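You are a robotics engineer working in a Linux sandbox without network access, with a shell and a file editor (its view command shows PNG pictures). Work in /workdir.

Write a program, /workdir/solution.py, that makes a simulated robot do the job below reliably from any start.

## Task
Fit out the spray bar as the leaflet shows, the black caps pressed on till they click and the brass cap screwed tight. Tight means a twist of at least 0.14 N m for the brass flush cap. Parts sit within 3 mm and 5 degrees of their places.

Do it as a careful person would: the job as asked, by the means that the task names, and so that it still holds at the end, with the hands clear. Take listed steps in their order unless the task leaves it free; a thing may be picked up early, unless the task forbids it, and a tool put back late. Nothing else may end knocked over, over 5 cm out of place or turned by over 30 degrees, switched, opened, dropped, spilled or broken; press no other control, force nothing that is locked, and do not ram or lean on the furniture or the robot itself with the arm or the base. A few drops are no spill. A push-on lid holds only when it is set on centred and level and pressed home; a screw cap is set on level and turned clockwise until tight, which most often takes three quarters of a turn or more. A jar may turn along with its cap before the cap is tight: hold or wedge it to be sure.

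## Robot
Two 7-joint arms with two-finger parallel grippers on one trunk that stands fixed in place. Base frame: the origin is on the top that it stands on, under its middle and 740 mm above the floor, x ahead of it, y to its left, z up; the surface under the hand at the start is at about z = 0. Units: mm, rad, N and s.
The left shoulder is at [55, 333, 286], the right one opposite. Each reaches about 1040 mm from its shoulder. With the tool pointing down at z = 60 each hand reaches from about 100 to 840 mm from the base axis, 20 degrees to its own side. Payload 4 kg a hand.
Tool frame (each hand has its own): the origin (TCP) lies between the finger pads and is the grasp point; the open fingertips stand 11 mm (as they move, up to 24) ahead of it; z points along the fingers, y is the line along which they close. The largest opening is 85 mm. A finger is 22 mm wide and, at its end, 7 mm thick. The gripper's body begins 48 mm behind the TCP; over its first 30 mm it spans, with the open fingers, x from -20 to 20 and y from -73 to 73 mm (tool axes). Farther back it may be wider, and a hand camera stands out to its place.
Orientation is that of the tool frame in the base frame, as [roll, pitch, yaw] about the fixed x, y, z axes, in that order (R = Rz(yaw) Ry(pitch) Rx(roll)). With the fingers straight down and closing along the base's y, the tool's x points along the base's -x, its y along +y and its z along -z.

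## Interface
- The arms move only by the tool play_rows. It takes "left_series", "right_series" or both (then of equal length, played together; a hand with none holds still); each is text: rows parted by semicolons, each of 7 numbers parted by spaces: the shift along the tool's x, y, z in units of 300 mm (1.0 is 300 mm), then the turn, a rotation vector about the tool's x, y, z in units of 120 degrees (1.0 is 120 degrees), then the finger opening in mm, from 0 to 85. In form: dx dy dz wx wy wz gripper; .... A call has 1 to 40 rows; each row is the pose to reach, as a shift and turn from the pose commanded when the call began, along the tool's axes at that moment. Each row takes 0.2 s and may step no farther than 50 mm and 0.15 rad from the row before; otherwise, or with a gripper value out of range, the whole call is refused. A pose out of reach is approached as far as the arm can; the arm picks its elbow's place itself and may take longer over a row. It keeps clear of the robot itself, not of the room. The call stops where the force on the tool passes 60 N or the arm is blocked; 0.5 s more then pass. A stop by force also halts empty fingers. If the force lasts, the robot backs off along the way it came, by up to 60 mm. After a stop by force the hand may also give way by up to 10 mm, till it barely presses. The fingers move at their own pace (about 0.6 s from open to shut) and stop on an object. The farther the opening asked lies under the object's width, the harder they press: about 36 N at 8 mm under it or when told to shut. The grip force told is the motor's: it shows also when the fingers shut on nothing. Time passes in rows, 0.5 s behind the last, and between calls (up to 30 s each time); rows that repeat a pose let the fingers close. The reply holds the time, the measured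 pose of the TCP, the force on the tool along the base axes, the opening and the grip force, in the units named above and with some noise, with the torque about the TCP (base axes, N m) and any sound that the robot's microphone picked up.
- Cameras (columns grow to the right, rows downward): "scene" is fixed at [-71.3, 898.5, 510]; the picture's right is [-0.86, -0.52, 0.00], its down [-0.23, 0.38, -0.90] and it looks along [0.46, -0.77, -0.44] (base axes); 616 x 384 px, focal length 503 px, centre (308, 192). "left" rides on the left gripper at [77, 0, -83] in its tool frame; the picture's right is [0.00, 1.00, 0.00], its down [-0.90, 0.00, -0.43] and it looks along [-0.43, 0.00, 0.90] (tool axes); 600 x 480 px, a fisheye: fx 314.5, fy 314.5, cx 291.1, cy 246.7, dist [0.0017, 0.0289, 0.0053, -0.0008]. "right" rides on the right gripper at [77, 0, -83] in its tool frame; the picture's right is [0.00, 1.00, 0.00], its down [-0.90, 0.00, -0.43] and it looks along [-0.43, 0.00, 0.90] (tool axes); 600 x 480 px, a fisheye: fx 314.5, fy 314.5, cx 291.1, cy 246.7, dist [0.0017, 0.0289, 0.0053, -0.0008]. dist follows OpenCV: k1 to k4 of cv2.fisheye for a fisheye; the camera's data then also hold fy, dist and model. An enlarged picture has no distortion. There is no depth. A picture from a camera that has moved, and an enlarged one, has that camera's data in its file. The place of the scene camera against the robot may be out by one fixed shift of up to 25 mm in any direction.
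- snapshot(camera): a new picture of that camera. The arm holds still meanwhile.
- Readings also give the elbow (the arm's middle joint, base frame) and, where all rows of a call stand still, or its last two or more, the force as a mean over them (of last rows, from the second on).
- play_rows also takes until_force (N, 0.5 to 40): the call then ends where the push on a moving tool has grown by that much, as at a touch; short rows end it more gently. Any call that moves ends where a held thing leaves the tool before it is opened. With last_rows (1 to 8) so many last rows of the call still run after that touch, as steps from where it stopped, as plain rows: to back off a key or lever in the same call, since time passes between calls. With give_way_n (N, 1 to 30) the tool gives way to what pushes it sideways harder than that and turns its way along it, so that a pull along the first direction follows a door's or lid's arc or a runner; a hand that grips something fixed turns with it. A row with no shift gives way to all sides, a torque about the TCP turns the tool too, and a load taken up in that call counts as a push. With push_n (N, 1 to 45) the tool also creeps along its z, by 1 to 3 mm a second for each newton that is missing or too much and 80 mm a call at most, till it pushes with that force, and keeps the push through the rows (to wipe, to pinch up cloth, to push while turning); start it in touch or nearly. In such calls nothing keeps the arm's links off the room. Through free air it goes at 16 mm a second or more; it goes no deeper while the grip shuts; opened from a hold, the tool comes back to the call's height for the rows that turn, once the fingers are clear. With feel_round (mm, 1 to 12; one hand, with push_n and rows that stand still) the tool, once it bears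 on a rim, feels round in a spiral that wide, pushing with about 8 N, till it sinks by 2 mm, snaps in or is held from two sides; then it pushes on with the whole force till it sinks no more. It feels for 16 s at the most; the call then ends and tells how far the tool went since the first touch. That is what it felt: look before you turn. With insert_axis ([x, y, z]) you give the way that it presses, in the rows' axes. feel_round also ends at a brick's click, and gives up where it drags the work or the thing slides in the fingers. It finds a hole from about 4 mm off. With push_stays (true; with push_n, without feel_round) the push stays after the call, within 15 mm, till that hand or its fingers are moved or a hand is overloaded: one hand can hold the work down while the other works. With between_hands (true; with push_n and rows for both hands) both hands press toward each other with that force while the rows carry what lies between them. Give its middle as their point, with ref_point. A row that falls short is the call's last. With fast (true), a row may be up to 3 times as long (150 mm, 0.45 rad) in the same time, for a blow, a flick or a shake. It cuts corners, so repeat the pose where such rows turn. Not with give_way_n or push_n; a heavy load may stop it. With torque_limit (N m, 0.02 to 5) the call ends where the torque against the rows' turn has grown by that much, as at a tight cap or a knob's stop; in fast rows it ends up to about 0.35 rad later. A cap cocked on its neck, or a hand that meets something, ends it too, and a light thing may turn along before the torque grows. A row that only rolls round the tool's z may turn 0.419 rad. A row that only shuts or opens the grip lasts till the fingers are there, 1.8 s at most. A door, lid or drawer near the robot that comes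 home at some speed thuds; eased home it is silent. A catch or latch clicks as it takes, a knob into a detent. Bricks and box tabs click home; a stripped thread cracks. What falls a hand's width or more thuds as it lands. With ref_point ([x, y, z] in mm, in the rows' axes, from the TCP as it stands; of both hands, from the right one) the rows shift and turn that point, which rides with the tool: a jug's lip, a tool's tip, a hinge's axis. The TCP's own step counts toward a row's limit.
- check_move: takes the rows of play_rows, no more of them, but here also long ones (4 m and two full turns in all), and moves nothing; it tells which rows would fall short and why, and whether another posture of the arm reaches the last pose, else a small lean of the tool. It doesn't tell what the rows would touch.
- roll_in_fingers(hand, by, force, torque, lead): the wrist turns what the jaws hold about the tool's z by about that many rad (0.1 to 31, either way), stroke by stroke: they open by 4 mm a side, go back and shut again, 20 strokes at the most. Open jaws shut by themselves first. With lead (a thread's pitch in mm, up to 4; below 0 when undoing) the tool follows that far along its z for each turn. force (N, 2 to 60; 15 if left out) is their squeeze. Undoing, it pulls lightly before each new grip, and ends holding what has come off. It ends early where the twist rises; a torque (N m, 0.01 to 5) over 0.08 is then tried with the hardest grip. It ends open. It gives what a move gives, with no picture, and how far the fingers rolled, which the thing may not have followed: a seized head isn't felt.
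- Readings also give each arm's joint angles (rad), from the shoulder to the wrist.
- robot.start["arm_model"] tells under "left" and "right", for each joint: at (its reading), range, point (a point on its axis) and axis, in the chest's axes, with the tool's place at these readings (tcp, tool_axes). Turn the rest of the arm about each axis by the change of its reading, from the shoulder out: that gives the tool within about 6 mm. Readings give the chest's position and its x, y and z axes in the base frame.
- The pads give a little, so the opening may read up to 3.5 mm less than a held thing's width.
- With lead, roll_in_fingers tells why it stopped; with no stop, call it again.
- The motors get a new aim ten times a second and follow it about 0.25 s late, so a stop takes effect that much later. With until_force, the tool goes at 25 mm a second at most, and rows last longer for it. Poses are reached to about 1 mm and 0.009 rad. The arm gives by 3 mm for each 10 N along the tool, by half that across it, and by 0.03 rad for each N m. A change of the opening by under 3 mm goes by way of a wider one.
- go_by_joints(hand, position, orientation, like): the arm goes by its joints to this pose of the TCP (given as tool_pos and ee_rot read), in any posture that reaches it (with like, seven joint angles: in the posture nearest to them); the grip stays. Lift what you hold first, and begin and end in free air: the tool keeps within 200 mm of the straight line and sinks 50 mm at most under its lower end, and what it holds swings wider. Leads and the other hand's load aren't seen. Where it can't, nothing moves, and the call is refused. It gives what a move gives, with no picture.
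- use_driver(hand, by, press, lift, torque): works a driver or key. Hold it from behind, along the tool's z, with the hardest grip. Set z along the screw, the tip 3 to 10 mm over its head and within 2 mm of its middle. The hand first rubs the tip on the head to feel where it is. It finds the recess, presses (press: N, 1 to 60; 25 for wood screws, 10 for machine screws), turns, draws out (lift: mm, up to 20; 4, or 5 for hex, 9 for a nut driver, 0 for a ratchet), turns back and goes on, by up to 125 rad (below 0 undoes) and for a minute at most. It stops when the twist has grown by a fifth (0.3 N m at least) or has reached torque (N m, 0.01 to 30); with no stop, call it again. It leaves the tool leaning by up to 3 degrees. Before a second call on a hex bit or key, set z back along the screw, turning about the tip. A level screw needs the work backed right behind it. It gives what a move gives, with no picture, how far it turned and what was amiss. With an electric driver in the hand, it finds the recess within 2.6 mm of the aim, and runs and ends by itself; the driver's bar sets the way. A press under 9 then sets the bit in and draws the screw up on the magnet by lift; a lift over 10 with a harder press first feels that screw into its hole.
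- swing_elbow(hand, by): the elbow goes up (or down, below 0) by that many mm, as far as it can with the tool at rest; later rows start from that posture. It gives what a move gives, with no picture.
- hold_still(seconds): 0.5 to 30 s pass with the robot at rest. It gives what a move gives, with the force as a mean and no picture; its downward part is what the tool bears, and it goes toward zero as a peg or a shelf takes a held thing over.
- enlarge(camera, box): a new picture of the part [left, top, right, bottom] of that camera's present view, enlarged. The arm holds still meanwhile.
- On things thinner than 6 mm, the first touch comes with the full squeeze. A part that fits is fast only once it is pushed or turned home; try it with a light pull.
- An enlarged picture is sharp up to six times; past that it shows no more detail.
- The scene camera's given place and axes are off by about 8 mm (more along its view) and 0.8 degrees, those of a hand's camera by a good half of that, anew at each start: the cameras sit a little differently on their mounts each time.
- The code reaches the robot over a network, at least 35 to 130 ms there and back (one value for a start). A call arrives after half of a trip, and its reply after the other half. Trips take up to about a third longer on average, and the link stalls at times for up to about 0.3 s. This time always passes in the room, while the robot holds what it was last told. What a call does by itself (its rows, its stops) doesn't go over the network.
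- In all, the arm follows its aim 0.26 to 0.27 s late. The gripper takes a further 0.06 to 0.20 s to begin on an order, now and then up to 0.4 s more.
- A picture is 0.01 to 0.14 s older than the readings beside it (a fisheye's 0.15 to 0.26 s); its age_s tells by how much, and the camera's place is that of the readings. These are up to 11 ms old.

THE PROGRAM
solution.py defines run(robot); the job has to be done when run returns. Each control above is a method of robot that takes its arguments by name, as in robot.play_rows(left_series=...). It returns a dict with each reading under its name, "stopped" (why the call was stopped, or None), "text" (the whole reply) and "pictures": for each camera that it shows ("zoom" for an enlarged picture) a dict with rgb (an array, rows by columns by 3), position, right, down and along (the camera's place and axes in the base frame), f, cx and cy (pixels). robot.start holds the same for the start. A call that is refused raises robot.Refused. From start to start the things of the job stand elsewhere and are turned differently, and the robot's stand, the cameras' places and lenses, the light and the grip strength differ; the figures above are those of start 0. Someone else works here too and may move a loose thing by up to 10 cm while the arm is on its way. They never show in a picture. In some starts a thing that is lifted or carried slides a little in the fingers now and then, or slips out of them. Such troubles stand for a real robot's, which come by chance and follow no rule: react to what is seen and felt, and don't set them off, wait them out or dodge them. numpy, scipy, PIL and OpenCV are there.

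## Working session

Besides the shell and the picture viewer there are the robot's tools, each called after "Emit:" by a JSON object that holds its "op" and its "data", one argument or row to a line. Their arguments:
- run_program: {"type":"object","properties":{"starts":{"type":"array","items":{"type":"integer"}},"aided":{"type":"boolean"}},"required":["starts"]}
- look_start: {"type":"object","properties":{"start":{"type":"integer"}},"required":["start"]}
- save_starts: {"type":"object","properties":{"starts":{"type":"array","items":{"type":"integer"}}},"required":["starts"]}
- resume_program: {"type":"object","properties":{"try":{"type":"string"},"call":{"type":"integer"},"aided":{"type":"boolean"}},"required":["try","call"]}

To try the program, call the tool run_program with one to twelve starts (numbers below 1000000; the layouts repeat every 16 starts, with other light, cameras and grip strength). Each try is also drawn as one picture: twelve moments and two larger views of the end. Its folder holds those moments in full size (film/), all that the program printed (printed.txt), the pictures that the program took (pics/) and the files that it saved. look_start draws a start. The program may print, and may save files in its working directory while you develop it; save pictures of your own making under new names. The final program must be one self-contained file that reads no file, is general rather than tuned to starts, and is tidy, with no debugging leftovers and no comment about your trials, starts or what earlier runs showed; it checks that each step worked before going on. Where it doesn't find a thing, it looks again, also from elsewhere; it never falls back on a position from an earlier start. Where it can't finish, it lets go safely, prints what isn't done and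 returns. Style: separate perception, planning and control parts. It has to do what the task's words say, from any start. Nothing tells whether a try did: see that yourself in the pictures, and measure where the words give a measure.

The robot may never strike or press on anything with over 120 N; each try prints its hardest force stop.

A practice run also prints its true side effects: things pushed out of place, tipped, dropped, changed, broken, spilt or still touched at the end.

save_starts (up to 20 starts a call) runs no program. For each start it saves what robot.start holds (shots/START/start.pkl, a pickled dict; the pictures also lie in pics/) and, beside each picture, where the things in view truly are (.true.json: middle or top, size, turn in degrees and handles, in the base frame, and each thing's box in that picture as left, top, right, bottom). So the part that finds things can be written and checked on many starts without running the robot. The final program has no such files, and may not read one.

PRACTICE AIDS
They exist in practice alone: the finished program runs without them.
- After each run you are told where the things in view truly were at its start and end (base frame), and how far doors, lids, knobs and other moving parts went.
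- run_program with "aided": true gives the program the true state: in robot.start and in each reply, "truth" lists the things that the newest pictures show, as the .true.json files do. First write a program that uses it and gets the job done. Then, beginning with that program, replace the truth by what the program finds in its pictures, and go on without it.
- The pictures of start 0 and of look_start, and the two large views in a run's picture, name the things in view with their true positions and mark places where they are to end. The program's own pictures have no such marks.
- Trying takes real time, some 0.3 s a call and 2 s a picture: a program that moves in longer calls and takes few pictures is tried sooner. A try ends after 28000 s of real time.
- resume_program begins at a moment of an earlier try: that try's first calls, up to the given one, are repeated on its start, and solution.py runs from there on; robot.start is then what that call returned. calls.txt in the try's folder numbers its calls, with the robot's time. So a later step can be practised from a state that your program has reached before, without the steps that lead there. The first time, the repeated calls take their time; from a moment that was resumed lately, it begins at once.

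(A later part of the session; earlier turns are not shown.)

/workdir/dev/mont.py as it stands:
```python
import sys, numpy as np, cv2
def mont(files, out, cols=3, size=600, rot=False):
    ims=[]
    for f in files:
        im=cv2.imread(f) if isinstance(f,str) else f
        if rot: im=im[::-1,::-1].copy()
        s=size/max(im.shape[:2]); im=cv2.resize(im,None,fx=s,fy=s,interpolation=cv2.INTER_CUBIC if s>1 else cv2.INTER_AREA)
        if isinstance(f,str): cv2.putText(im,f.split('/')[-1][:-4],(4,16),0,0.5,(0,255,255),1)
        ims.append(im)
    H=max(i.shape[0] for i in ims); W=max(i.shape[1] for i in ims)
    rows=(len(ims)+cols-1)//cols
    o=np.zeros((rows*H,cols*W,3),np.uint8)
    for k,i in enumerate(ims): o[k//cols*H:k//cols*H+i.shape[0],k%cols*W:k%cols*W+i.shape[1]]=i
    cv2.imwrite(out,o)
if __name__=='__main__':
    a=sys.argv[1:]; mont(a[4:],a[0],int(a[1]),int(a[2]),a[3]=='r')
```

```bash
cd /workdir; ls; wc -l src/*.py; cat dev/build.sh; cat dev/lib.py
```

```text
dev
pics
runs
shots
solution.py
src
start0
view
   271 src/1_geometry.py
   902 src/2_perception.py
   625 src/3_planning.py
   728 src/4_control.py
  2526 total
#!/bin/bash
# build.sh            -> clean solution.py
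# build.sh dev [extra.py] -> with trace (and an extra patch file)
cd /workdir
cat src/*.py > solution.py
if [ "$1" = dev ]; then cat dev/trace.py >> solution.py; [ -n "$2" ] && cat "$2" >> solution.py; fi
python3 -c "import ast;ast.parse(open('/workdir/solution.py').read())"
import glob,pickle,json,time,sys
for f in sorted(glob.glob('/workdir/src/*.py')): exec(compile(open(f).read(),f,'exec'))
from mont import mont
np.set_printoptions(precision=2,suppress=True,linewidth=170)
def draw(view,part,label='',crop=True,gain=1.3):
    c=view.project(part.middle); h=28*view.scale(part.middle); s=400/(2*h)
    M=np.array([[s,0,200-s*c[0]],[0,s,200-s*c[1]]])
    im=cv2.convertScaleAbs(cv2.warpAffine(view.rgb[:,:,::-1].copy(),M,(400,400),flags=cv2.INTER_CUBIC),alpha=gain)
    e=part_edges(view,part,70)
    for p,o in zip(e.pixels,e.on_outline): cv2.circle(im,tuple(np.round((p@M[:,:2].T+M[:,2])*8).astype(int)),10,(255,0,255) if o else (255,255,0),-1,16,3)
    for i,l in enumerate(label.split('\n')): cv2.putText(im,l,(3,15+16*i),0,.5,(0,255,255),1)
    return im
def truth_of(i):
    T={}
    for c in ('scene','left','right'):
        for t in json.load(open(f'/workdir/shots/{i}/pics/000_{c}.true.json'))['things']: T[(t['name'],tuple(t['centre']))]=t
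    return list(T.values())
KIND={'nozzle strainer':'strainer','red nozzle tip':'red tip','blue nozzle tip':'blue tip','yellow nozzle tip':'yellow tip','quick cap':'black cap','brass flush cap':'brass cap'}
def decoded(p): return dict(p,rgb=cv2.imdecode(p['rgb'],-1))
def load(run): return pickle.loads(b''.join(open(f,'rb').read() for f in sorted(glob.glob(f'/workdir/runs/{run}/rec.*'))))
class Lazy(dict):
    def __getitem__(s,n):
        p,*a=dict.__getitem__(s,n); return View(decoded(p),*a)
def rot_of(r,h): return Rotation.from_euler('xyz',r[h+'_ee_rot']).as_matrix()
import re
class Fake:
    Refused=KeyError
    def __init__(s,start): s.start=start
def replay(run):
    """job with mounts from the log, and {call number: View}"""
    start,rec=load(run); job=Job(Fake(start)); V=Lazy()
    for a in job.arms.values(): a.look_around(start)
    log=open(f'/workdir/runs/{run}/log.txt').read().split('\n'); h=None
    for l in log:
        m=re.search(r"enlarge \{'camera': '(\w+)'",l)
        if m: h=m.group(1)
        if l.strip().startswith('calibrate'):
            x=[float(v) for v in re.findall(r'-?\d+\.\d*',l.replace('float64',''))]
            job.arms[h].camera.mount=np.array(x[:6])/[1,1,1,1e3,1e3,1e3]; job.scene.bar=job.scene.bars[h]=Bar(*x[6:9])
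    for i,(n,kw,r) in enumerate(rec):
        if n in('snapshot','enlarge'):
            arm=job.arms[kw['camera']]; p=r['pictures']['zoom' if n=='enlarge' else arm.hand]
            if n=='snapshot' and len(arm.camera.table_tints)<4: arm.camera.learn_table(decoded(p)['rgb'])
            V[i+1]=(p,arm.camera,arm.width,arm.other.outline())
        elif isinstance(r,dict) and 'left_tool_pos' in r: job.arms['left'].readings.update(r)
    return job,V,log
def logged_fits(log,name='locate'):
    n=None
    for l in log:
        m=re.match(r'(\d+) +enlarge',l)
        if m: n=int(m.group(1))
        m=re.search(name+r' Fit\(part=([a-z ]+)\[(.*?)\]\[(.*?)\], quality=([\d.]+)',l)
        if m: yield n,Part(m.group(1),np.array(m.group(2).split(),float),np.array(m.group(3).split(),float)),float(m.group(4))
```

```bash
cd /workdir; cat src/1_geometry.py; grep -n "^def \|^class " src/2_perception.py
```

```text
"""Fits out the spray bar: strainers, nozzle tips, black quick caps and the brass flush cap.

The file has four parts: the geometry of the things, perception, planning and control.
Lengths are in mm and angles in rad, in the base frame unless a name says otherwise.
"""
import heapq
from collections import namedtuple
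from functools import cached_property, lru_cache, partial
from itertools import islice, product

import cv2
import numpy as np
from scipy.ndimage import binary_fill_holes
from scipy.optimize import least_squares
from scipy.spatial import ConvexHull
from scipy.spatial.transform import Rotation

# ======================================================================================
# Geometry: the parts, the bar, the things around it and the hand
# ======================================================================================

UP = np.array([0.0, 0.0, 1.0])
SIDE = {"left": 1.0, "right": -1.0}


def unit(v):
    return v / (np.linalg.norm(v, axis=-1, keepdims=True) + 1e-12)


def wrap(angle):
    return (angle + np.pi) % (2 * np.pi) - np.pi


def turn(vector):
    return Rotation.from_rotvec(vector).as_matrix()


def about_z(angle):
    c, s = np.cos(angle), np.sin(angle)
    return np.array([[c, -s, 0], [s, c, 0], [0, 0, 1]])


def level(angle):
    """The horizontal unit vector with this bearing."""
    return np.array([np.cos(angle), np.sin(angle), 0.0])


def bearing_of(vector):
    return np.arctan2(vector[1], vector[0])


def frame_along(axis):
    """A rotation whose z column is the axis."""
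    x = unit(np.cross([0, 1, 0] if abs(axis[1]) < 0.9 else [1, 0, 0], axis))
    return np.column_stack([x, np.cross(axis, x), axis])


def lathe(profile, count=36):
    """Points on the circles (radius, height) about the z axis."""
    a = np.arange(count) * 2 * np.pi / count
    return np.vstack([np.c_[r * np.cos(a), r * np.sin(a), np.full(count, h)] for r, h in profile])


def corners(xs, ys, zs):
    return np.array([[x, y, z] for x in xs for y in ys for z in zs], float)


class Solid:
    """A convex body, grown by a margin. Its distance is never more than the true one."""

    def __init__(self, vertices, margin=0.0):
        self.vertices = np.asarray(vertices, float)
        self.planes = np.unique(ConvexHull(self.vertices).equations.round(6), axis=0) - [0, 0, 0, margin]
        self.low, self.high = self.vertices.min(0) - margin, self.vertices.max(0) + margin

    def distance(self, points):
        return (points @ self.planes[:, :3].T + self.planes[:, 3]).max(1)


class Shape:
    """A turned part, with heights counted from the end that points down when it is fitted.

    pieces: convex profiles of (radius, height); the first `plain` ones lack the part's colour.
    bores: (radius, from, to). rims: circles that show as edges. bands: (radius, from, to) where
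    the fingers should hold it; by spare_bands it can be turned over but not fitted.
    lying: the slope of its axis and the height of its middle when it lies on its side.
    """

    def __init__(self, pieces, bores, rims, bands, lying, plain=0, spare_bands=()):
        self.pieces = [lathe(p) for p in pieces]
        self.coloured = self.pieces[plain:]
        self.profile = np.array([point for p in pieces for point in p], float)
        self.radius, self.length = self.profile.max(0)
        self.bores, self.rims, self.lying = bores, rims, lying
        self.bands, self.spare_bands = bands, list(spare_bands)

    def contains(self, points):
        r, h = np.hypot(points[..., 0], points[..., 1]), points[..., 2]
        inside = r < np.interp(h, self.profile[:, 1], self.profile[:, 0], left=0, right=0) - 0.2
        for radius, low, high in self.bores:
            inside &= ~((r < radius + 0.2) & (h >= low) & (h <= high))
        return inside


STRAINER = Shape(
    pieces=[[(5.0, 0), (6.1, 1.8), (6.1, 19.3)], [(9.6, 19.3), (9.75, 28.4), (9.4, 28.9)]], plain=1,
    bores=[(5.0, 10, 29), (6.0, 28.2, 29)], rims=[(9.6, 19.3), (9.6, 28.8), (6, 28.9), (5, 27.9), (5, 0)],
    bands=[(9.75, 20, 29)], spare_bands=[(6.1, 2, 17)], lying=(0.19, 8.9))
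TIP = Shape(
    pieces=[[(3.7, 0), (4.7, 1.2), (4.7, 6.2)], [(9.6, 6.2), (9.75, 9.3)], [(6.35, 9.3), (6.35, 22), (5, 25.5)]],
    bores=[(1.75, 20, 26)], rims=[(9.6, 6.2), (9.75, 9.3), (5, 25.5), (1.75, 25.5), (3.7, 0)],
    bands=[(6.35, 11, 22), (9.75, 6.2, 9.3)], lying=(-0.26, 8.6))
QUICK_CAP = Shape(
    pieces=[[(14.6, 0), (15.1, 4), (15, 21), (13.4, 26)]],
    bores=[(11.2, 0, 23), (7, 23, 26)], rims=[(13.4, 26), (7, 26), (14.6, 0), (11.2, 0)],
    bands=[(15, 7, 22)], lying=(0.0, 15.0))
FLUSH_CAP = Shape(
    pieces=[[(13.1, 0), (13.4, 2), (13.4, 19.3), (12.1, 21)]],
    bores=[(8, 0, 17), (9, 0, 1)], rims=[(12.1, 21), (13.1, 0), (9, 0), (8, 1)],
    bands=[(13.4, 5, 19.3)], lying=(0.0, 13.4))

SHAPES = {"strainer": STRAINER, "red tip": TIP, "blue tip": TIP, "yellow tip": TIP,
          "black cap": QUICK_CAP, "brass cap": FLUSH_CAP}

# The leaflet's steps: which part goes on which port, counted from the inlet.
STEPS = [
    {port: "strainer" for port in range(5)},
    dict(enumerate(["red tip", "blue tip", "yellow tip", "blue tip", "red tip"])),
    {port: "black cap" for port in range(5)},
    {5: "brass cap"},
]
FLUSH_PORT = 5
TIGHT_TWIST = 0.14

# Heights of a part's foot over the table: where it clears what it goes on to, where the close fit
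# begins, where it can no longer fall off, when it has been set on, and when pressed or screwed home.
Seat = namedtuple("Seat", "clear entry caught rest home")
SEATS = {STRAINER: Seat(63.4, 63.4, 49.0, 44.3, 44.3), TIP: Seat(73.3, 73.3, 70.2, 67.0, 67.0),
         QUICK_CAP: Seat(92.6, 76.4, 57.8, 55.3, 54.0), FLUSH_CAP: Seat(66.0, 66.0, 61.5, 59.0, 54.0)}


class Part:
    """One part, given by the middle of its foot and the axis from there to its top."""

    def __init__(self, kind, foot, axis=UP):
        self.kind, self.shape = kind, SHAPES[kind]
        self.foot, self.axis = np.array(foot, float), unit(np.array(axis, float))

    @property
    def middle(self):
        return self.foot + self.axis * self.shape.length / 2

    def place(self, local):
        return local @ frame_along(self.axis).T + self.foot

    def moved(self, rotation, shift):
        return Part(self.kind, rotation @ self.foot + shift, rotation @ self.axis)

    @cached_property
    def surface(self):
        return self.place(np.vstack(self.shape.pieces))

    def lowest(self):
        return self.surface[:, 2].min()

    @cached_property
    def solid(self):
        r = self.shape.radius
        return Solid(self.place(lathe([(r, 0), (r, self.shape.length)], 12)), 0.5)


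def resting_poses(kind, spot, bearings):
    """The ways in which a part can rest on the table with its middle over the spot."""
    shape = SHAPES[kind]
    slope, height = shape.lying
    ways = [(UP, shape.length / 2), (-UP, shape.length / 2)]
    ways += [(level(a) * np.cos(slope) + UP * np.sin(slope), height) for a in bearings]
    return [Part(kind, np.r_[spot[:2], z] - axis * shape.length / 2, axis) for axis, z in ways]


class Bar:
    """The spray bar, given by its middle and the bearing from its inlet to its flush port."""

    PITCH, PORT_TOP = 46.0, 63.4
    PORT_RIMS = [(10.5, -0.5), (10.0, 0), (7.5, 0), (6.5, -1)]

    def __init__(self, x, y, bearing):
        self.origin, self.bearing = np.array([x, y, 0.0]), bearing

    def place(self, local):
        return local @ about_z(self.bearing).T + self.origin

    def port(self, index, z=PORT_TOP):
        return self.place(np.array([(index - 2.5) * self.PITCH, 0, z]))

    def seated(self, kind, index):
        return Part(kind, self.port(index, SEATS[SHAPES[kind]].home))

    @cached_property
    def body(self):
        return Solid(self.place(corners((-138, 138), (-17, 17), (0, 48))))

    @cached_property
    def tube(self):
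        return Solid(self.place(corners((-138, 138), (-17, 17), (16, 48))))

    @cached_property
    def inlet(self):
        return Solid(self.place(corners((-166, -138), (-11, 11), (20, 44))))

    @cached_property
    def feet(self):
        return [Solid(self.place(corners((x - 16, x + 16), (-41, 41), (0, 6)))) for x in (-80, 80)]

    @cached_property
    def ports(self):
        return [Solid(lathe([(14, 48), (14, 53), (10.5, 64)], 12) + self.port(k, 0)) for k in range(6)]


RACK_LENGTH, RACK_WIDTH, RACK_HEIGHTS = 248.0, 40.0, (14.0, 24.0)
LEAFLET_WIDTH, LEAFLET_DEPTH = 420.0, 195.0


def rack_solid(x, y, bearing):
    box = corners((-RACK_LENGTH / 2, RACK_LENGTH / 2), (-RACK_WIDTH / 2, RACK_WIDTH / 2), (0, max(RACK_HEIGHTS)))
    return Solid(box @ about_z(bearing).T + [x, y, 0], 2.0)


def leaflet_solid(x, y, bearing):
    """The leaflet on its stand, from the middle of its front edge; it leans away along its own y."""
    section = [(-2, 0), (125, 268), (150, 268), (LEAFLET_DEPTH, 0)]
    wedge = np.array([[s * LEAFLET_WIDTH / 2, d, z] for s in (-1, 1) for d, z in section])
    return Solid(wedge @ about_z(bearing).T + [x, y, 0], 6.0)


def wall_solid(x, y, bearing):
    """The wall behind the table, from a point of the table's far edge."""
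    return Solid(corners((-1500, 1500), (5, 400), (0, 1200)) @ about_z(bearing).T + [x, y, 0])


SHOULDERS = {hand: np.array([60.0, 330.0 * side, 286.0]) for hand, side in SIDE.items()}
MAST = [Solid(lathe([(48, 0), (48, 80)], 12)), Solid(corners((-105, 74), (-36, 36), (68, 108))),
        Solid(np.vstack([lathe([(26, 100)], 12), lathe([(38, 700)], 12) - [135, 0, 0]]))]
ROBOT_SOLIDS = MAST + [Solid(lathe([(radius, low), (radius, high)], 12) + shoulder * [1, 1, 0])
                       for shoulder in SHOULDERS.values() for radius, low, high in ((48, 0, 200), (62, 200, 350))]

# The hand camera's place and axes (right, down, along) in the tool frame, as drawn.
CAMERA_PLACE = np.array([77.0, 0.0, -82.7])
CAMERA_AXES = np.array([[0, 1, 0], [-0.9028, 0, -0.43], [-0.43, 0, 0.9028]]).T
PAD_HALF_WIDTH, PAD_LENGTH = 11.0, 37.0


def fingertip(opening):
    """How far the fingertips stand ahead of the TCP; they swing on links of 57 mm."""
    return np.sqrt(57.0 ** 2 - (opening / 2 - 5.3) ** 2) - 32.7


def finger_blocks(opening):
    """Pads, finger backs and links of both fingers as sets of eight corners in the tool frame."""
    y, z = opening / 2, fingertip(opening)
    one = [corners((-11, 11), (y, y + 7.5), (z - PAD_LENGTH - 3, z)),
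           np.vstack([corners((-8, 8), (y + 7, y + 14), (z - 6,)), corners((-8, 8), (y + 7, y + 17.5), (z - 14,))]),
           corners((-9, 9), (y + 7, y + 18), (z - 40, z - 14)),
           np.vstack([corners((-19, 19), (y - 1, y + 26), (z - 38,)), corners((-19, 19), (y - 4, y + 42), (z - 56,))]),
           np.vstack([corners((-20, 20), (y - 4, y + 42), (z - 56,)), corners((-20, 20), (5, 72), (-70,))])]
    return one + [block * [1, -1, 1] for block in one]


PALM = corners((-20, 20), (-70, 70), (-100, -48))
HAND_BLOCKS = [PALM, corners((-38, 38), (-42, 42), (-150, -75)), corners((40, 100), (-22, 22), (-135, -72)),
               corners((-62, 78), (-44, 44), (-230, -120)), corners((-46, 46), (-46, 46), (-355, -230))]
7:def ramp(values, zero, one):
27:def log_colours(rgb):
32:def sample(image, pixels, outside=0.0):
40:class Camera:
74:class Sight:
123:class View(Sight):
185:def disc(radius):
190:def split_body(vertices, pieces=6):
200:class Plan:
259:def find_bar(views):
281:def find_leaflet(views):
292:def find_far_edge(views, leaflet):
310:def find_table(views, far_edge):
330:def find_racks(views, others):
349:def has_moved(view, surface, hidden_by):
359:def port_scores(view, centre, shifts):
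369:def shift_grid(reach, step):
374:def ports_in_view(view, bar, ports):
380:def measure_ports(view, bar, ports, reach):
399:def port_likeness(view, bar, port):
407:def orient_bar(views, bar):
416:def calibrate(views, bar, ports):
442:def blobs(mask):
448:def spot_parts(view, usable):
484:def has_table_around(view, part, usable):
497:def part_edges(view, part, count):
543:def seek_edges(view, kind, edges, reach):
561:def nudged(part, change):
567:def refine(views, part, prior, reaches=(2.5, 1.6, 1.0, 0.7, 0.6)):
602:def fit_quality(view, part):
614:def slide_on_to_colour(view, part, reach):
632:def slide_on_to_edges(view, part, reach):
642:def resting_prior(start, height_spread, tilt_spread):
653:def fit_resting_part(view, kind, spot, floor=0.0, reach=14):
671:def likeliest(fits):
676:def fit_held_part(view, expected):
700:def two_view_fit(views, part, floors):
721:def locate(views, kinds, spot, floors):
727:def sight_held_part(view, expected):
737:def gauge_held_part(view, expected):
747:def follow_held_part(view, expected, excess):
761:def fit_on_port(view, expected):
770:def is_seated(fit, highest):
778:def lookalikes(kind):
784:def apart(a, b):
788:class Scene:
```

```bash
cd /workdir; sed -n 1,500p src/2_perception.py
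```

```text
# ======================================================================================
# Perception: cameras, colours, the bar, the things around it and the parts
# ======================================================================================

def ramp(values, zero, one):
    return np.clip((values - zero) / (one - zero), 0, 1).astype(np.float32)


# How much a pixel looks like a thing, from log red/green (a), log green/blue (b) and log
# brightness (l), each taken against the table's.
LOOKS = {
    "strainer": lambda a, b, l: ramp(a, -0.2, -0.5) * ramp(b, -0.3, -0.1),
    "red tip": lambda a, b, l: ramp(a, 0.25, 0.7),
    "blue tip": lambda a, b, l: ramp(0.55 * a + 0.84 * b, -0.45, -0.75),
    "yellow tip": lambda a, b, l: ramp(b, 0.25, 0.7) * ramp(a, -0.3, -0.1),
    "brass cap": lambda a, b, l: ramp(b, 0.15, 0.45) * ramp(a, -0.3, -0.1),
    "black cap": lambda a, b, l: ramp(np.hypot(a, b), 0.75, 0.55)
    * np.maximum(ramp(l, -0.15, -0.45) * ramp(b, -0.04, -0.16), 0.5 * ramp(l, -0.55, -0.95)),
    "white": lambda a, b, l: ramp(b, -0.08, -0.18) * ramp(l, -0.6, -0.3) * ramp(a, -0.4, -0.25),
    "table": lambda a, b, l: ramp(np.hypot(a, b), 0.14, 0.08) * ramp(l, -1.0, -0.7),
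}
YELLOW_BEYOND_BRASS = 0.83


def log_colours(rgb):
    r, g, b = cv2.split(np.log(cv2.GaussianBlur(rgb.astype(np.float32), (0, 0), 0.8) + 4))
    return np.dstack([r - g, g - b, g])


def sample(image, pixels, outside=0.0):
    """The image's values at pixels of shape (..., 2)."""
    flat = np.asarray(pixels, np.float32).reshape(-1, 2)
    grid = np.vstack([flat, np.zeros((-len(flat) % 512 or 512, 2), np.float32)]).reshape(-1, 512, 2)
    values = cv2.remap(image, grid, None, cv2.INTER_LINEAR, borderValue=(outside,) * 4)
    return values.reshape(-1, *image.shape[2:])[:len(flat)].reshape(*np.shape(pixels)[:-1], *image.shape[2:])


class Camera:
    """What is learnt about a hand camera: its stated place on the tool, how it really sits there
    and how it sees the table."""

    def __init__(self, picture):
        self.lens = {key: picture[key] for key in ("f", "fy", "cx", "cy", "dist", "model") if key in picture}
        self.size = np.array(picture["rgb"].shape[1::-1])
        self.place, self.mount = CAMERA_PLACE, np.zeros(6)
        self.table_tints = []

    def learn_place(self, stations):
        """Finds its stated place from pairs of the tool's rotation and the way from the tool's
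        reading to the camera. All these readings may be off by one level shift."""
        system = np.vstack([np.c_[rotation, np.eye(3)[:, :2]] for rotation, _ in stations])
        self.place = np.linalg.lstsq(system, np.concatenate([way for _, way in stations]), rcond=None)[0][:3]

    def learn_table(self, rgb):
        """Takes the warmest of the common colours in a wide picture from above for the table's."""
        colours = log_colours(rgb)[:len(rgb) // 2:4, ::4].reshape(-1, 3)
        tints = colours[colours[:, 2] > np.percentile(colours[:, 2], 15), :2]
        candidates = tints[::len(tints) // 150]
        shares = (np.linalg.norm(tints - candidates[:, None], axis=2) < 0.04).mean(1)
        tint = candidates[np.argmax(candidates.sum(1) + 10 * np.minimum(shares, 0.12))]
        for _ in range(4):
            tint = np.median(tints[np.linalg.norm(tints - tint, axis=1) < 0.07], axis=0)
        self.table_tints.append(tint)

    def sight(self, position, rotation):
        """The geometry of the wide picture that it would take from this pose of the tool."""
        right, down, along = (rotation @ CAMERA_AXES).T
        return Sight(dict(self.lens, position=position + rotation @ self.place,
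                          right=right, down=down, along=along), self)


class Sight:
    """The geometry of one picture, corrected for how the camera sits on its mount."""

    def __init__(self, picture, camera):
        u, _, vt = np.linalg.svd(np.column_stack([picture[k] for k in ("right", "down", "along")]))
        self.given_axes, self.given_place = u @ vt, np.array(picture["position"], float)
        self.focal = np.array([picture["f"], picture.get("fy", picture["f"])])
        self.centre = np.array([picture["cx"], picture["cy"]]) - 0.5
        self.dist = np.array(picture["dist"]) if picture.get("model") == "fisheye" else None
        self.tool_rotation = self.given_axes @ CAMERA_AXES.T
        self.tool_position = self.given_place - self.tool_rotation @ camera.place
        self.remount(camera.mount)

    def remount(self, mount):
        self.place = self.given_place + self.given_axes @ mount[:3]
        self.axes = self.given_axes @ turn(mount[3:])

    def _bend(self, angle):
        return 1 + sum(k * angle ** (2 * i + 2) for i, k in enumerate(self.dist))

    def project(self, points):
        q = (points - self.place) @ self.axes
        if self.dist is None:
            return self.centre + self.focal * q[..., :2] / np.maximum(q[..., 2:], 1.0)
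        r = np.linalg.norm(q[..., :2], axis=-1, keepdims=True) + 1e-9
        angle = np.minimum(np.arctan2(r, q[..., 2:]), 1.6)
        return self.centre + self.focal * q[..., :2] * angle * self._bend(angle) / r

    def rays(self, pixels):
        q = (pixels - self.centre) / self.focal
        if self.dist is None:
            return unit(np.concatenate([q, np.ones_like(q[..., :1])], -1)) @ self.axes.T
        angle = bent = np.linalg.norm(q, axis=-1, keepdims=True) + 1e-12
        for _ in range(10):
            angle = bent / self._bend(angle)
        return np.concatenate([q * np.sin(angle) / bent, np.cos(angle)], -1) @ self.axes.T

    def on_plane(self, pixels, z):
        rays = self.rays(pixels)
        return self.place + rays * (z - self.place[2]) / np.minimum(rays[..., 2:], -1e-3)

    def scale(self, point):
        """Pixels per mm at the point."""
        return self.focal[0] / np.linalg.norm(point - self.place)

    def in_tool(self, points):
        return (points - self.tool_position) @ self.tool_rotation


class View(Sight):
    """A picture from a hand camera, with its hand's opening and the other hand's blocks."""

    def __init__(self, picture, camera, opening, other_hand=()):
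        super().__init__(picture, camera)
        self.rgb, self.camera, self.opening, self.other_hand = picture["rgb"], camera, opening, list(other_hand)
        self.size = np.array(self.rgb.shape[1::-1])
        self.tone = np.log(cv2.GaussianBlur(self.rgb.astype(np.float32), (0, 0), 0.7) + 14)
        colours = log_colours(self.rgb)
        tint = np.median(camera.table_tints, axis=0)
        on_table = np.linalg.norm(colours[..., :2] - tint, axis=2) < 0.1
        brightness = np.percentile(colours[on_table, 2] if on_table.mean() > 0.1 else colours[..., 2], 70)
        self.colours = colours - np.r_[tint, brightness].astype(np.float32)
        self._looks = {}

    @cached_property
    def fingers(self):
        return self.hand_cover().astype(np.float32)

    @cached_property
    def slope(self):
        grey = self.tone[..., :2].mean(2)
        return np.dstack([cv2.Sobel(grey, -1, 1, 0), cv2.Sobel(grey, -1, 0, 1)])

    def edge_scores(self, pixels, across, shifts):
        """How well points with these normals lie on edges, for each shift in the picture."""
        return np.sqrt(np.abs((sample(self.slope, pixels + shifts[:, None]) * across).sum(2))).mean(1)

    def looks(self, kind):
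        if kind not in self._looks:
            self._looks[kind] = LOOKS[kind](*cv2.split(self.colours))
        return self._looks[kind]

    def within(self, pixels, margin=0):
        return np.all((pixels >= margin) & (pixels <= self.size - 1 - margin), axis=-1)

    def cover(self, bodies, grow=0):
        """The pixels that convex bodies, given by their corners, take up."""
        mask = np.zeros(self.rgb.shape[:2], np.uint8)
        for body in bodies:
            if self.dist is None:
                parts = [body]
            else:
                # Straight edges bend in a fisheye, so the body is drawn as many small cells.
                parts = [body] if np.ptp(body, axis=0).max() < 70 else split_body(body)
            for points in parts:
                if ((points - self.place) @ self.axes[:, 2]).max() > 0:
                    pixels = np.clip(self.project(points), -3000, 3000)
                    cv2.fillConvexPoly(mask, cv2.convexHull(pixels.round().astype(np.int32)), 1)
        return cv2.dilate(mask, disc(grow)) > 0

    def hand_cover(self, grow=0):
        blocks = finger_blocks(self.opening) + [PALM]
        return self.cover([b @ self.tool_rotation.T + self.tool_position for b in blocks], grow)

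    def open_pixels(self, bodies=(), grow=3):
        """The pixels that show neither the hands, nor the lens's dark corners, nor these bodies."""
        rows, columns = np.indices(self.rgb.shape[:2])
        lit = np.hypot(columns - self.centre[0], rows - self.centre[1]) < 1.1 * self.focal[0]
        return lit & ~self.hand_cover(12) & ~self.cover(self.other_hand + list(bodies), grow)


def disc(radius):
    size = 2 * int(round(radius)) + 1
    return cv2.getStructuringElement(cv2.MORPH_ELLIPSE, (size, size))


def split_body(vertices, pieces=6):
    """Small triangles that make up the surface of a convex body."""
    steps = [(i, j) for i in range(pieces) for j in range(pieces - i)]
    cells = np.array([[(i, j), (i + 1, j), (i, j + 1)] for i, j in steps]
                     + [[(i + 1, j + 1), (i + 1, j), (i, j + 1)] for i, j in steps if i + j < pieces - 1]) / pieces
    return [a + cell @ [b - a, c - a] for a, b, c in vertices[ConvexHull(vertices).simplices] for cell in cells]


# ---- The bar, the racks and the leaflet, found in plan views ----

class Plan:
    """A grid over the table on to which pictures are laid."""

    CELL = 4.0
    XS, YS = np.arange(-160, 900, CELL), np.arange(-800, 800, CELL)

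    @classmethod
    def lay(cls, view, image, z):
        x, y = np.meshgrid(cls.XS, cls.YS, indexing="ij")
        return sample(image.astype(np.float32), view.project(np.dstack([x, y, np.full(x.shape, z)])))

    @classmethod
    def standing_out(cls, views, z, look=None):
        """-1 where any view shows the table in a cell; else up to +1 where one shows the look, or anything."""
        thing, table = 0, 0
        for view in views:
            seen = view.open_pixels()
            thing = np.maximum(thing, cls.lay(view, seen * (view.looks(look) if look else 1), z))
            table = np.maximum(table, cls.lay(view, seen * view.looks("table"), z))
        return thing * (1 - table) - table

    @classmethod
    def read(cls, plan, points):
        return sample(plan, (points[..., 1::-1] - [cls.YS[0], cls.XS[0]]) / cls.CELL)

    @classmethod
    def best_match(cls, plan, patches, bearings):
        """The pose (x, y, bearing) at which a pattern fits the plan best, and its score up to 1.

        The pattern is made of rectangles (x0, x1, y0, y1, weight) in the thing's own axes.
        """
        points, weights = [], []
        for x0, x1, y0, y1, weight in patches:
            grid = corners(*(np.linspace(a, b, int(abs(b - a) / 3) + 2) for a, b in ((x0, x1), (y0, y1))), (0,))
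            points.append(grid)
            weights.append(np.full(len(grid), weight / len(grid)))
        points, weights = np.vstack(points), np.concatenate(weights)
        weights /= np.abs(weights).sum()
        half = int(np.linalg.norm(points, axis=1).max() / cls.CELL) + 1
        best, start = -np.inf, None
        for bearing in bearings:
            kernel = np.zeros((2 * half + 1, 2 * half + 1), np.float32)
            cells = np.round(points @ about_z(bearing).T / cls.CELL).astype(int) + half
            np.add.at(kernel, (cells[:, 0], cells[:, 1]), weights)
            _, score, _, (j, i) = cv2.minMaxLoc(cv2.filter2D(plan, -1, kernel, borderType=cv2.BORDER_CONSTANT))
            if score > best:
                best, start = score, np.array([cls.XS[i], cls.YS[j], bearing])

        def score_at(pose):
            return cls.read(plan, points @ about_z(pose[2]).T + pose * [1, 1, 0]) @ weights

        for step in (2.0, 1.0, 1.0, 0.5):
            start = max((start + d * step * [1, 1, 0.008] for d in corners(*[(-1, 0, 1)] * 3)), key=score_at)
        return start, score_at(start)


HALF_TURN = np.radians(np.arange(0, 180, 3))


def find_bar(views):
    """The bar from its row of six brass ports, or None. Its two ends are not told apart yet."""
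    patches = []
    for x in (np.arange(6) - 2.5) * Bar.PITCH:
        patches += [(x - 9, x + 9, -9, 9, 1.0), (x - 9, x + 9, 22, 26, -0.25), (x - 9, x + 9, -26, -22, -0.25)]
    patches += [(x - 4, x + 4, -9, 9, -0.5) for x in (np.arange(5) - 2) * Bar.PITCH]
    found = []
    for view in views:
        brass = cv2.morphologyEx(view.looks("brass cap"), cv2.MORPH_CLOSE, disc(5))
        plan = Plan.lay(view, (2 * brass - 1) * view.open_pixels(), 56)
        found.append(Plan.best_match(plan, patches, HALF_TURN))
    (x, y, bearing), score = max(found, key=lambda f: f[1])
    if score < 0.6:
        return None

    # The brass inlet can pass for a port, so the feet decide where the row begins.
    plan = Plan.standing_out(views, 4)
    toes = corners(np.r_[-90:-69:4, 70:91:4], np.r_[-36:-25:5, 26:37:5], (0,))
    bars = [Bar(*(level(bearing)[:2] * shift * Bar.PITCH + [x, y]), bearing) for shift in (0, -1, 1)]
    return max(bars, key=lambda bar: Plan.read(plan, bar.place(toes)).mean())


def find_leaflet(views):
    """The pose of the leaflet's front edge, or None."""
    half = LEAFLET_WIDTH / 2
    patches = [(-half + 2, half - 2, 2, 14, 1.5), (-half + 20, half - 20, 14, 110, 1.0), (-half, half, -14, -2, -1.5)]
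    for side in (-1, 1):
        patches += [(side * (half + x0), side * (half + x1), y0, y1, weight) for x0, x1, y0, y1, weight in
                    ((-14, -2, 2, 20, 0.6), (2, 14, 0, 20, -0.6), (40, 80, 5, 40, -0.4))]
    pose, score = Plan.best_match(Plan.standing_out(views, 2), patches, np.radians(np.arange(-180, 1, 2)))
    return pose if score > 0.58 else None


def find_far_edge(views, leaflet):
    """The pose of the table's edge behind the leaflet; that of the leaflet's back if it is not seen."""
    plan = Plan.standing_out(views, 0)
    strip = corners(np.r_[-900:-220:6, 226:901:6], (3, 7, 12), (0,))

    def contrast(pose):
        beyond, before = (Plan.read(plan, strip * [1, side, 0] @ about_z(pose[2]).T + pose * [1, 1, 0])
                          for side in (1, -1))
        return np.mean(np.clip(beyond, 0, 1) * np.clip(-before, 0, 1) - np.clip(-beyond, 0, 1))

    def behind(depth, skew):
        return leaflet + depth * level(leaflet[2] + np.pi / 2) + [0, 0, skew]

    poses = (behind(depth, skew) for depth in range(180, 330, 3) for skew in np.arange(-0.2, 0.2, 0.008))
    best = max(poses, key=contrast)
    return best if contrast(best) > 0.04 else behind(LEAFLET_DEPTH, 0)


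def find_table(views, far_edge):
    """The table top as a solid: the rectangle of its colour that lies before the far edge."""
    plan = Plan.standing_out(views, 0)
    along, depth = np.arange(-1400, 1401, Plan.CELL), np.arange(0, -1000, -Plan.CELL)

    def place(points):
        return points @ about_z(far_edge[2]).T + far_edge * [1, 1, 0]

    def first_gap(lines):
        """How many of the lines pass before one that shows hardly any table."""
        table, other = (lines < -0.5).sum(1), (lines > 0.5).sum(1)
        return np.argmax(np.r_[(other > 15) & (table < 0.1 * other), True][30:]) + 29

    cells = Plan.read(plan, place(corners(along, depth, (0,)))).reshape(len(along), len(depth))
    middle = len(along) // 2
    ends = along[middle - first_gap(cells[middle::-1, :150])], along[middle + first_gap(cells[middle:, :150])]
    near = depth[first_gap(cells[(along > ends[0]) & (along < ends[1])].T)]
    return Solid(place(corners(ends, (near, 0), (-100, 200))))


def find_racks(views, others):
    """The poses of the white racks, apart from the other solids."""
    x, y, height = RACK_LENGTH / 2, RACK_WIDTH / 2, np.mean(RACK_HEIGHTS)
    patches = [(-x + 2, x - 2, -y + 2, y - 2, 2.0), (-x, x, y + 2, y + 10, -1.0), (-x, x, -y - 10, -y - 2, -1.0),
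               (x + 2, x + 10, -y, y, -0.3), (-x - 10, -x - 2, -y, y, -0.3)]
    plan = Plan.standing_out(views, height, "white")
    cells = corners(Plan.XS, Plan.YS, (height - 1,))
    racks, taken = [], list(others)
    for _ in range(3):
        for solid in taken:
            plan[solid.distance(cells).reshape(plan.shape) < 3] = 0
        pose, score = Plan.best_match(plan, patches, HALF_TURN)
        if score < 0.55:
            break
        racks.append(pose)
        taken = [rack_solid(*pose)]
    return racks


def has_moved(view, surface, hidden_by):
    """Whether the table shows at points that lay on a white thing."""
    pixels = view.project(surface)
    seen = sample(view.open_pixels(hidden_by).astype(np.float32), pixels) > 0.99
    seen &= unit(surface - view.place)[:, 2] < -0.55
    return seen.sum() >= 8 and sample(view.looks("table"), pixels[seen]).mean() > 0.3


# ---- Calibrating a hand camera on the bar's ports ----

def port_scores(view, centre, shifts):
    """How well the rims of a port at the centre, shifted in the picture, lie on edges."""
    total = 0
    for rim in Bar.PORT_RIMS:
        pixels = view.project(lathe([rim], 48) + centre)
        across = unit((np.roll(pixels, 1, 0) - np.roll(pixels, -1, 0))[:, ::-1] * [1, -1])
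        total = total + view.edge_scores(pixels, across, shifts)
    return total


def shift_grid(reach, step):
    steps = np.arange(-reach, reach + 1e-6, step)
    return corners(steps, steps, (0,))[:, :2]


def ports_in_view(view, bar, ports):
    outlines = {k: view.project(lathe([(11, 0)], 12) + bar.port(k)) for k in ports}
    return [k for k, pixels in outlines.items()
            if view.within(pixels, 4).all() and sample(view.fingers, pixels).max() == 0]


def measure_ports(view, bar, ports, reach):
    """{port: (pixel of its middle, strength of its rims)} for the ports in view."""
    ports = ports_in_view(view, bar, ports)
    if not ports:
        return {}
    scale = view.scale(bar.port(ports[len(ports) // 2]))
    shifts = shift_grid(reach * scale, 0.4 * scale)
    scores = {k: port_scores(view, bar.port(k), shifts) for k in ports}
    side = int(round(np.sqrt(len(shifts))))
    together = sum(cv2.dilate(s.reshape(side, side), disc(reach)).ravel() for s in scores.values())
    near = np.linalg.norm(shifts - shifts[together.argmax()], axis=1) < max(0.7 * reach, 2.5) * scale
    found = {}
    for k in ports:
        fine = shifts[near][scores[k][near].argmax()] + shift_grid(0.4 * scale, 0.05 * scale)
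        strengths = port_scores(view, bar.port(k), fine)
        found[k] = (view.project(bar.port(k)) + fine[strengths.argmax()], strengths.max())
    return found


def port_likeness(view, bar, port):
    """How dark a port's bore is and how plain its rims are; the flush port has neither."""
    middle = sample(view.tone[..., 1], view.project(lathe([(1, -3), (3, -3)], 12) + bar.port(port)))
    ring = sample(view.tone[..., 1], view.project(lathe([(8.7, 0)], 24) + bar.port(port)))
    scale = view.scale(bar.port(port))
    return np.median(ring) - np.median(middle) + port_scores(view, bar.port(port), shift_grid(scale, scale / 4)).max()


def orient_bar(views, bar):
    """The bar with its inlet and its flush port told apart in calibrated views, or None if they don't show it."""
    first, last = ([port_likeness(view, bar, port) for view in views if ports_in_view(view, bar, [port])]
                   for port in (0, FLUSH_PORT))
    if not first or not last or abs(np.mean(first) - np.mean(last)) < 0.7:
        return None
    return Bar(*bar.origin[:2], bar.bearing + np.pi * (np.mean(last) > np.mean(first)))


def calibrate(views, bar, ports):
    """The camera's mount, the bar as this arm finds it, and the usual misfit in mm."""
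    spread = np.array([4, 4, 10, 0.01, 0.01, 0.01])
    guess = np.r_[np.zeros(6), bar.origin[:2], bar.bearing]

    def misfits(x, marks):
        for view in views:
            view.remount(x[:6])
        centres = [Bar(*x[6:]).port(k) for k in range(6)]
        errors = [(v.project(centres[k]) - pixel) / v.scale(centres[k]) for v, k, pixel in marks]
        return np.r_[np.ravel(errors), 0.2 * x[:6] / spread]

    misfit = np.inf
    for reach, tolerance in ((16, 1.5), (8, 0.8), (4, 0.4), (1.6, 0.25)):
        misfits(guess, [])
        marks = [(view, k, pixel) for view in views
                 for k, (pixel, _) in measure_ports(view, Bar(*guess[6:]), ports, reach).items()]
        if len({id(mark[0]) for mark in marks}) < 3:
            return np.zeros(6), bar, np.inf
        fit = least_squares(misfits, guess, args=(marks,), loss="soft_l1", f_scale=tolerance, x_scale="jac")
        guess, misfit = fit.x, np.percentile(np.abs(fit.fun[:-6]), 80)
    return guess[:6], Bar(*guess[6:]), misfit


# ---- Spotting parts in wide pictures ----

def blobs(mask):
    count, labels, stats, centres = cv2.connectedComponentsWithStats(mask.astype(np.uint8))
    return [(labels == i, centres[i], stats[i, cv2.CC_STAT_AREA]) for i in range(1, count)
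            if stats[i, cv2.CC_STAT_AREA] >= 12]


def spot_parts(view, usable):
    """Parts among the pixels usable for their kind, each taken to stand upright on the table."""
    found = []

    def note(kind, pixel, height):
        spot = view.on_plane(pixel, height)
        if unit(spot - view.place)[2] < -0.45:
            found.append(Part(kind, spot * [1, 1, 0]))

    for kind in ("strainer", "red tip", "blue tip", "brass cap"):
        whole = cv2.morphologyEx(view.looks(kind), cv2.MORPH_CLOSE, disc(1)) > 0.5
        for blob, pixel, area in blobs(whole & usable[kind]):
            area = area / view.scale(view.on_plane(pixel, 15)) ** 2
            if not 90 < area < 1400:
                continue
            if kind == "brass cap" and np.percentile(view.colours[blob, 1], 75) > YELLOW_BEYOND_BRASS:
                note("yellow tip", pixel, 12)
            else:
                note(kind, pixel, 23 if kind == "strainer" else 12)

    # A black cap is the core of a dark patch that, with its hole filled, is as thick as a cap and no larger.
    dark = (view.looks("black cap") > 0.6) & usable["black cap"]
    dark = binary_fill_holes(cv2.morphologyEx(dark.astype(np.uint8), cv2.MORPH_CLOSE, disc(2)))
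    dark &= ~((view.looks("blue tip") > 0.9) & (view.colours[..., 2] > -1.6))
    depth = cv2.distanceTransform(dark.astype(np.uint8), cv2.DIST_L2, 5)
    rows, columns = np.nonzero(depth > 2)
    reach = np.linalg.norm(view.on_plane(np.c_[columns, rows].astype(float), 13) - view.place, axis=1)
    thickness = np.zeros(depth.shape, np.float32)
    thickness[rows, columns] = depth[rows, columns] * reach / view.focal[0]
    for blob, _, area in blobs(cv2.dilate((thickness > 8.5).astype(np.uint8), disc(2))):
        core = np.argwhere(blob & (thickness > 0.85 * thickness[blob].max()))[:, ::-1].mean(0)
        if thickness[blob].max() < 23 and area / view.scale(view.on_plane(core, 13)) ** 2 < 1500:
            note("black cap", core, 13)
    return found


def has_table_around(view, part, usable):
    pixels = view.project(lathe([(34, 0), (44, 0)], 16) + part.foot)
    seen = sample(usable.astype(np.float32), pixels) > 0.99
    return seen.sum() < 8 or sample(view.looks("table"), pixels[seen]).mean() > 0.5


# ---- Fitting a part's shape to close pictures ----

Fit = namedtuple("Fit", "part quality")
Edges = namedtuple("Edges", "local pixels across on_outline")
PLAIN_FIT = 0.5


def part_edges(view, part, count):
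    """Points on a part's outline and rims that the view can see, with their normals."""
    shape = part.shape
    hulls = []
```

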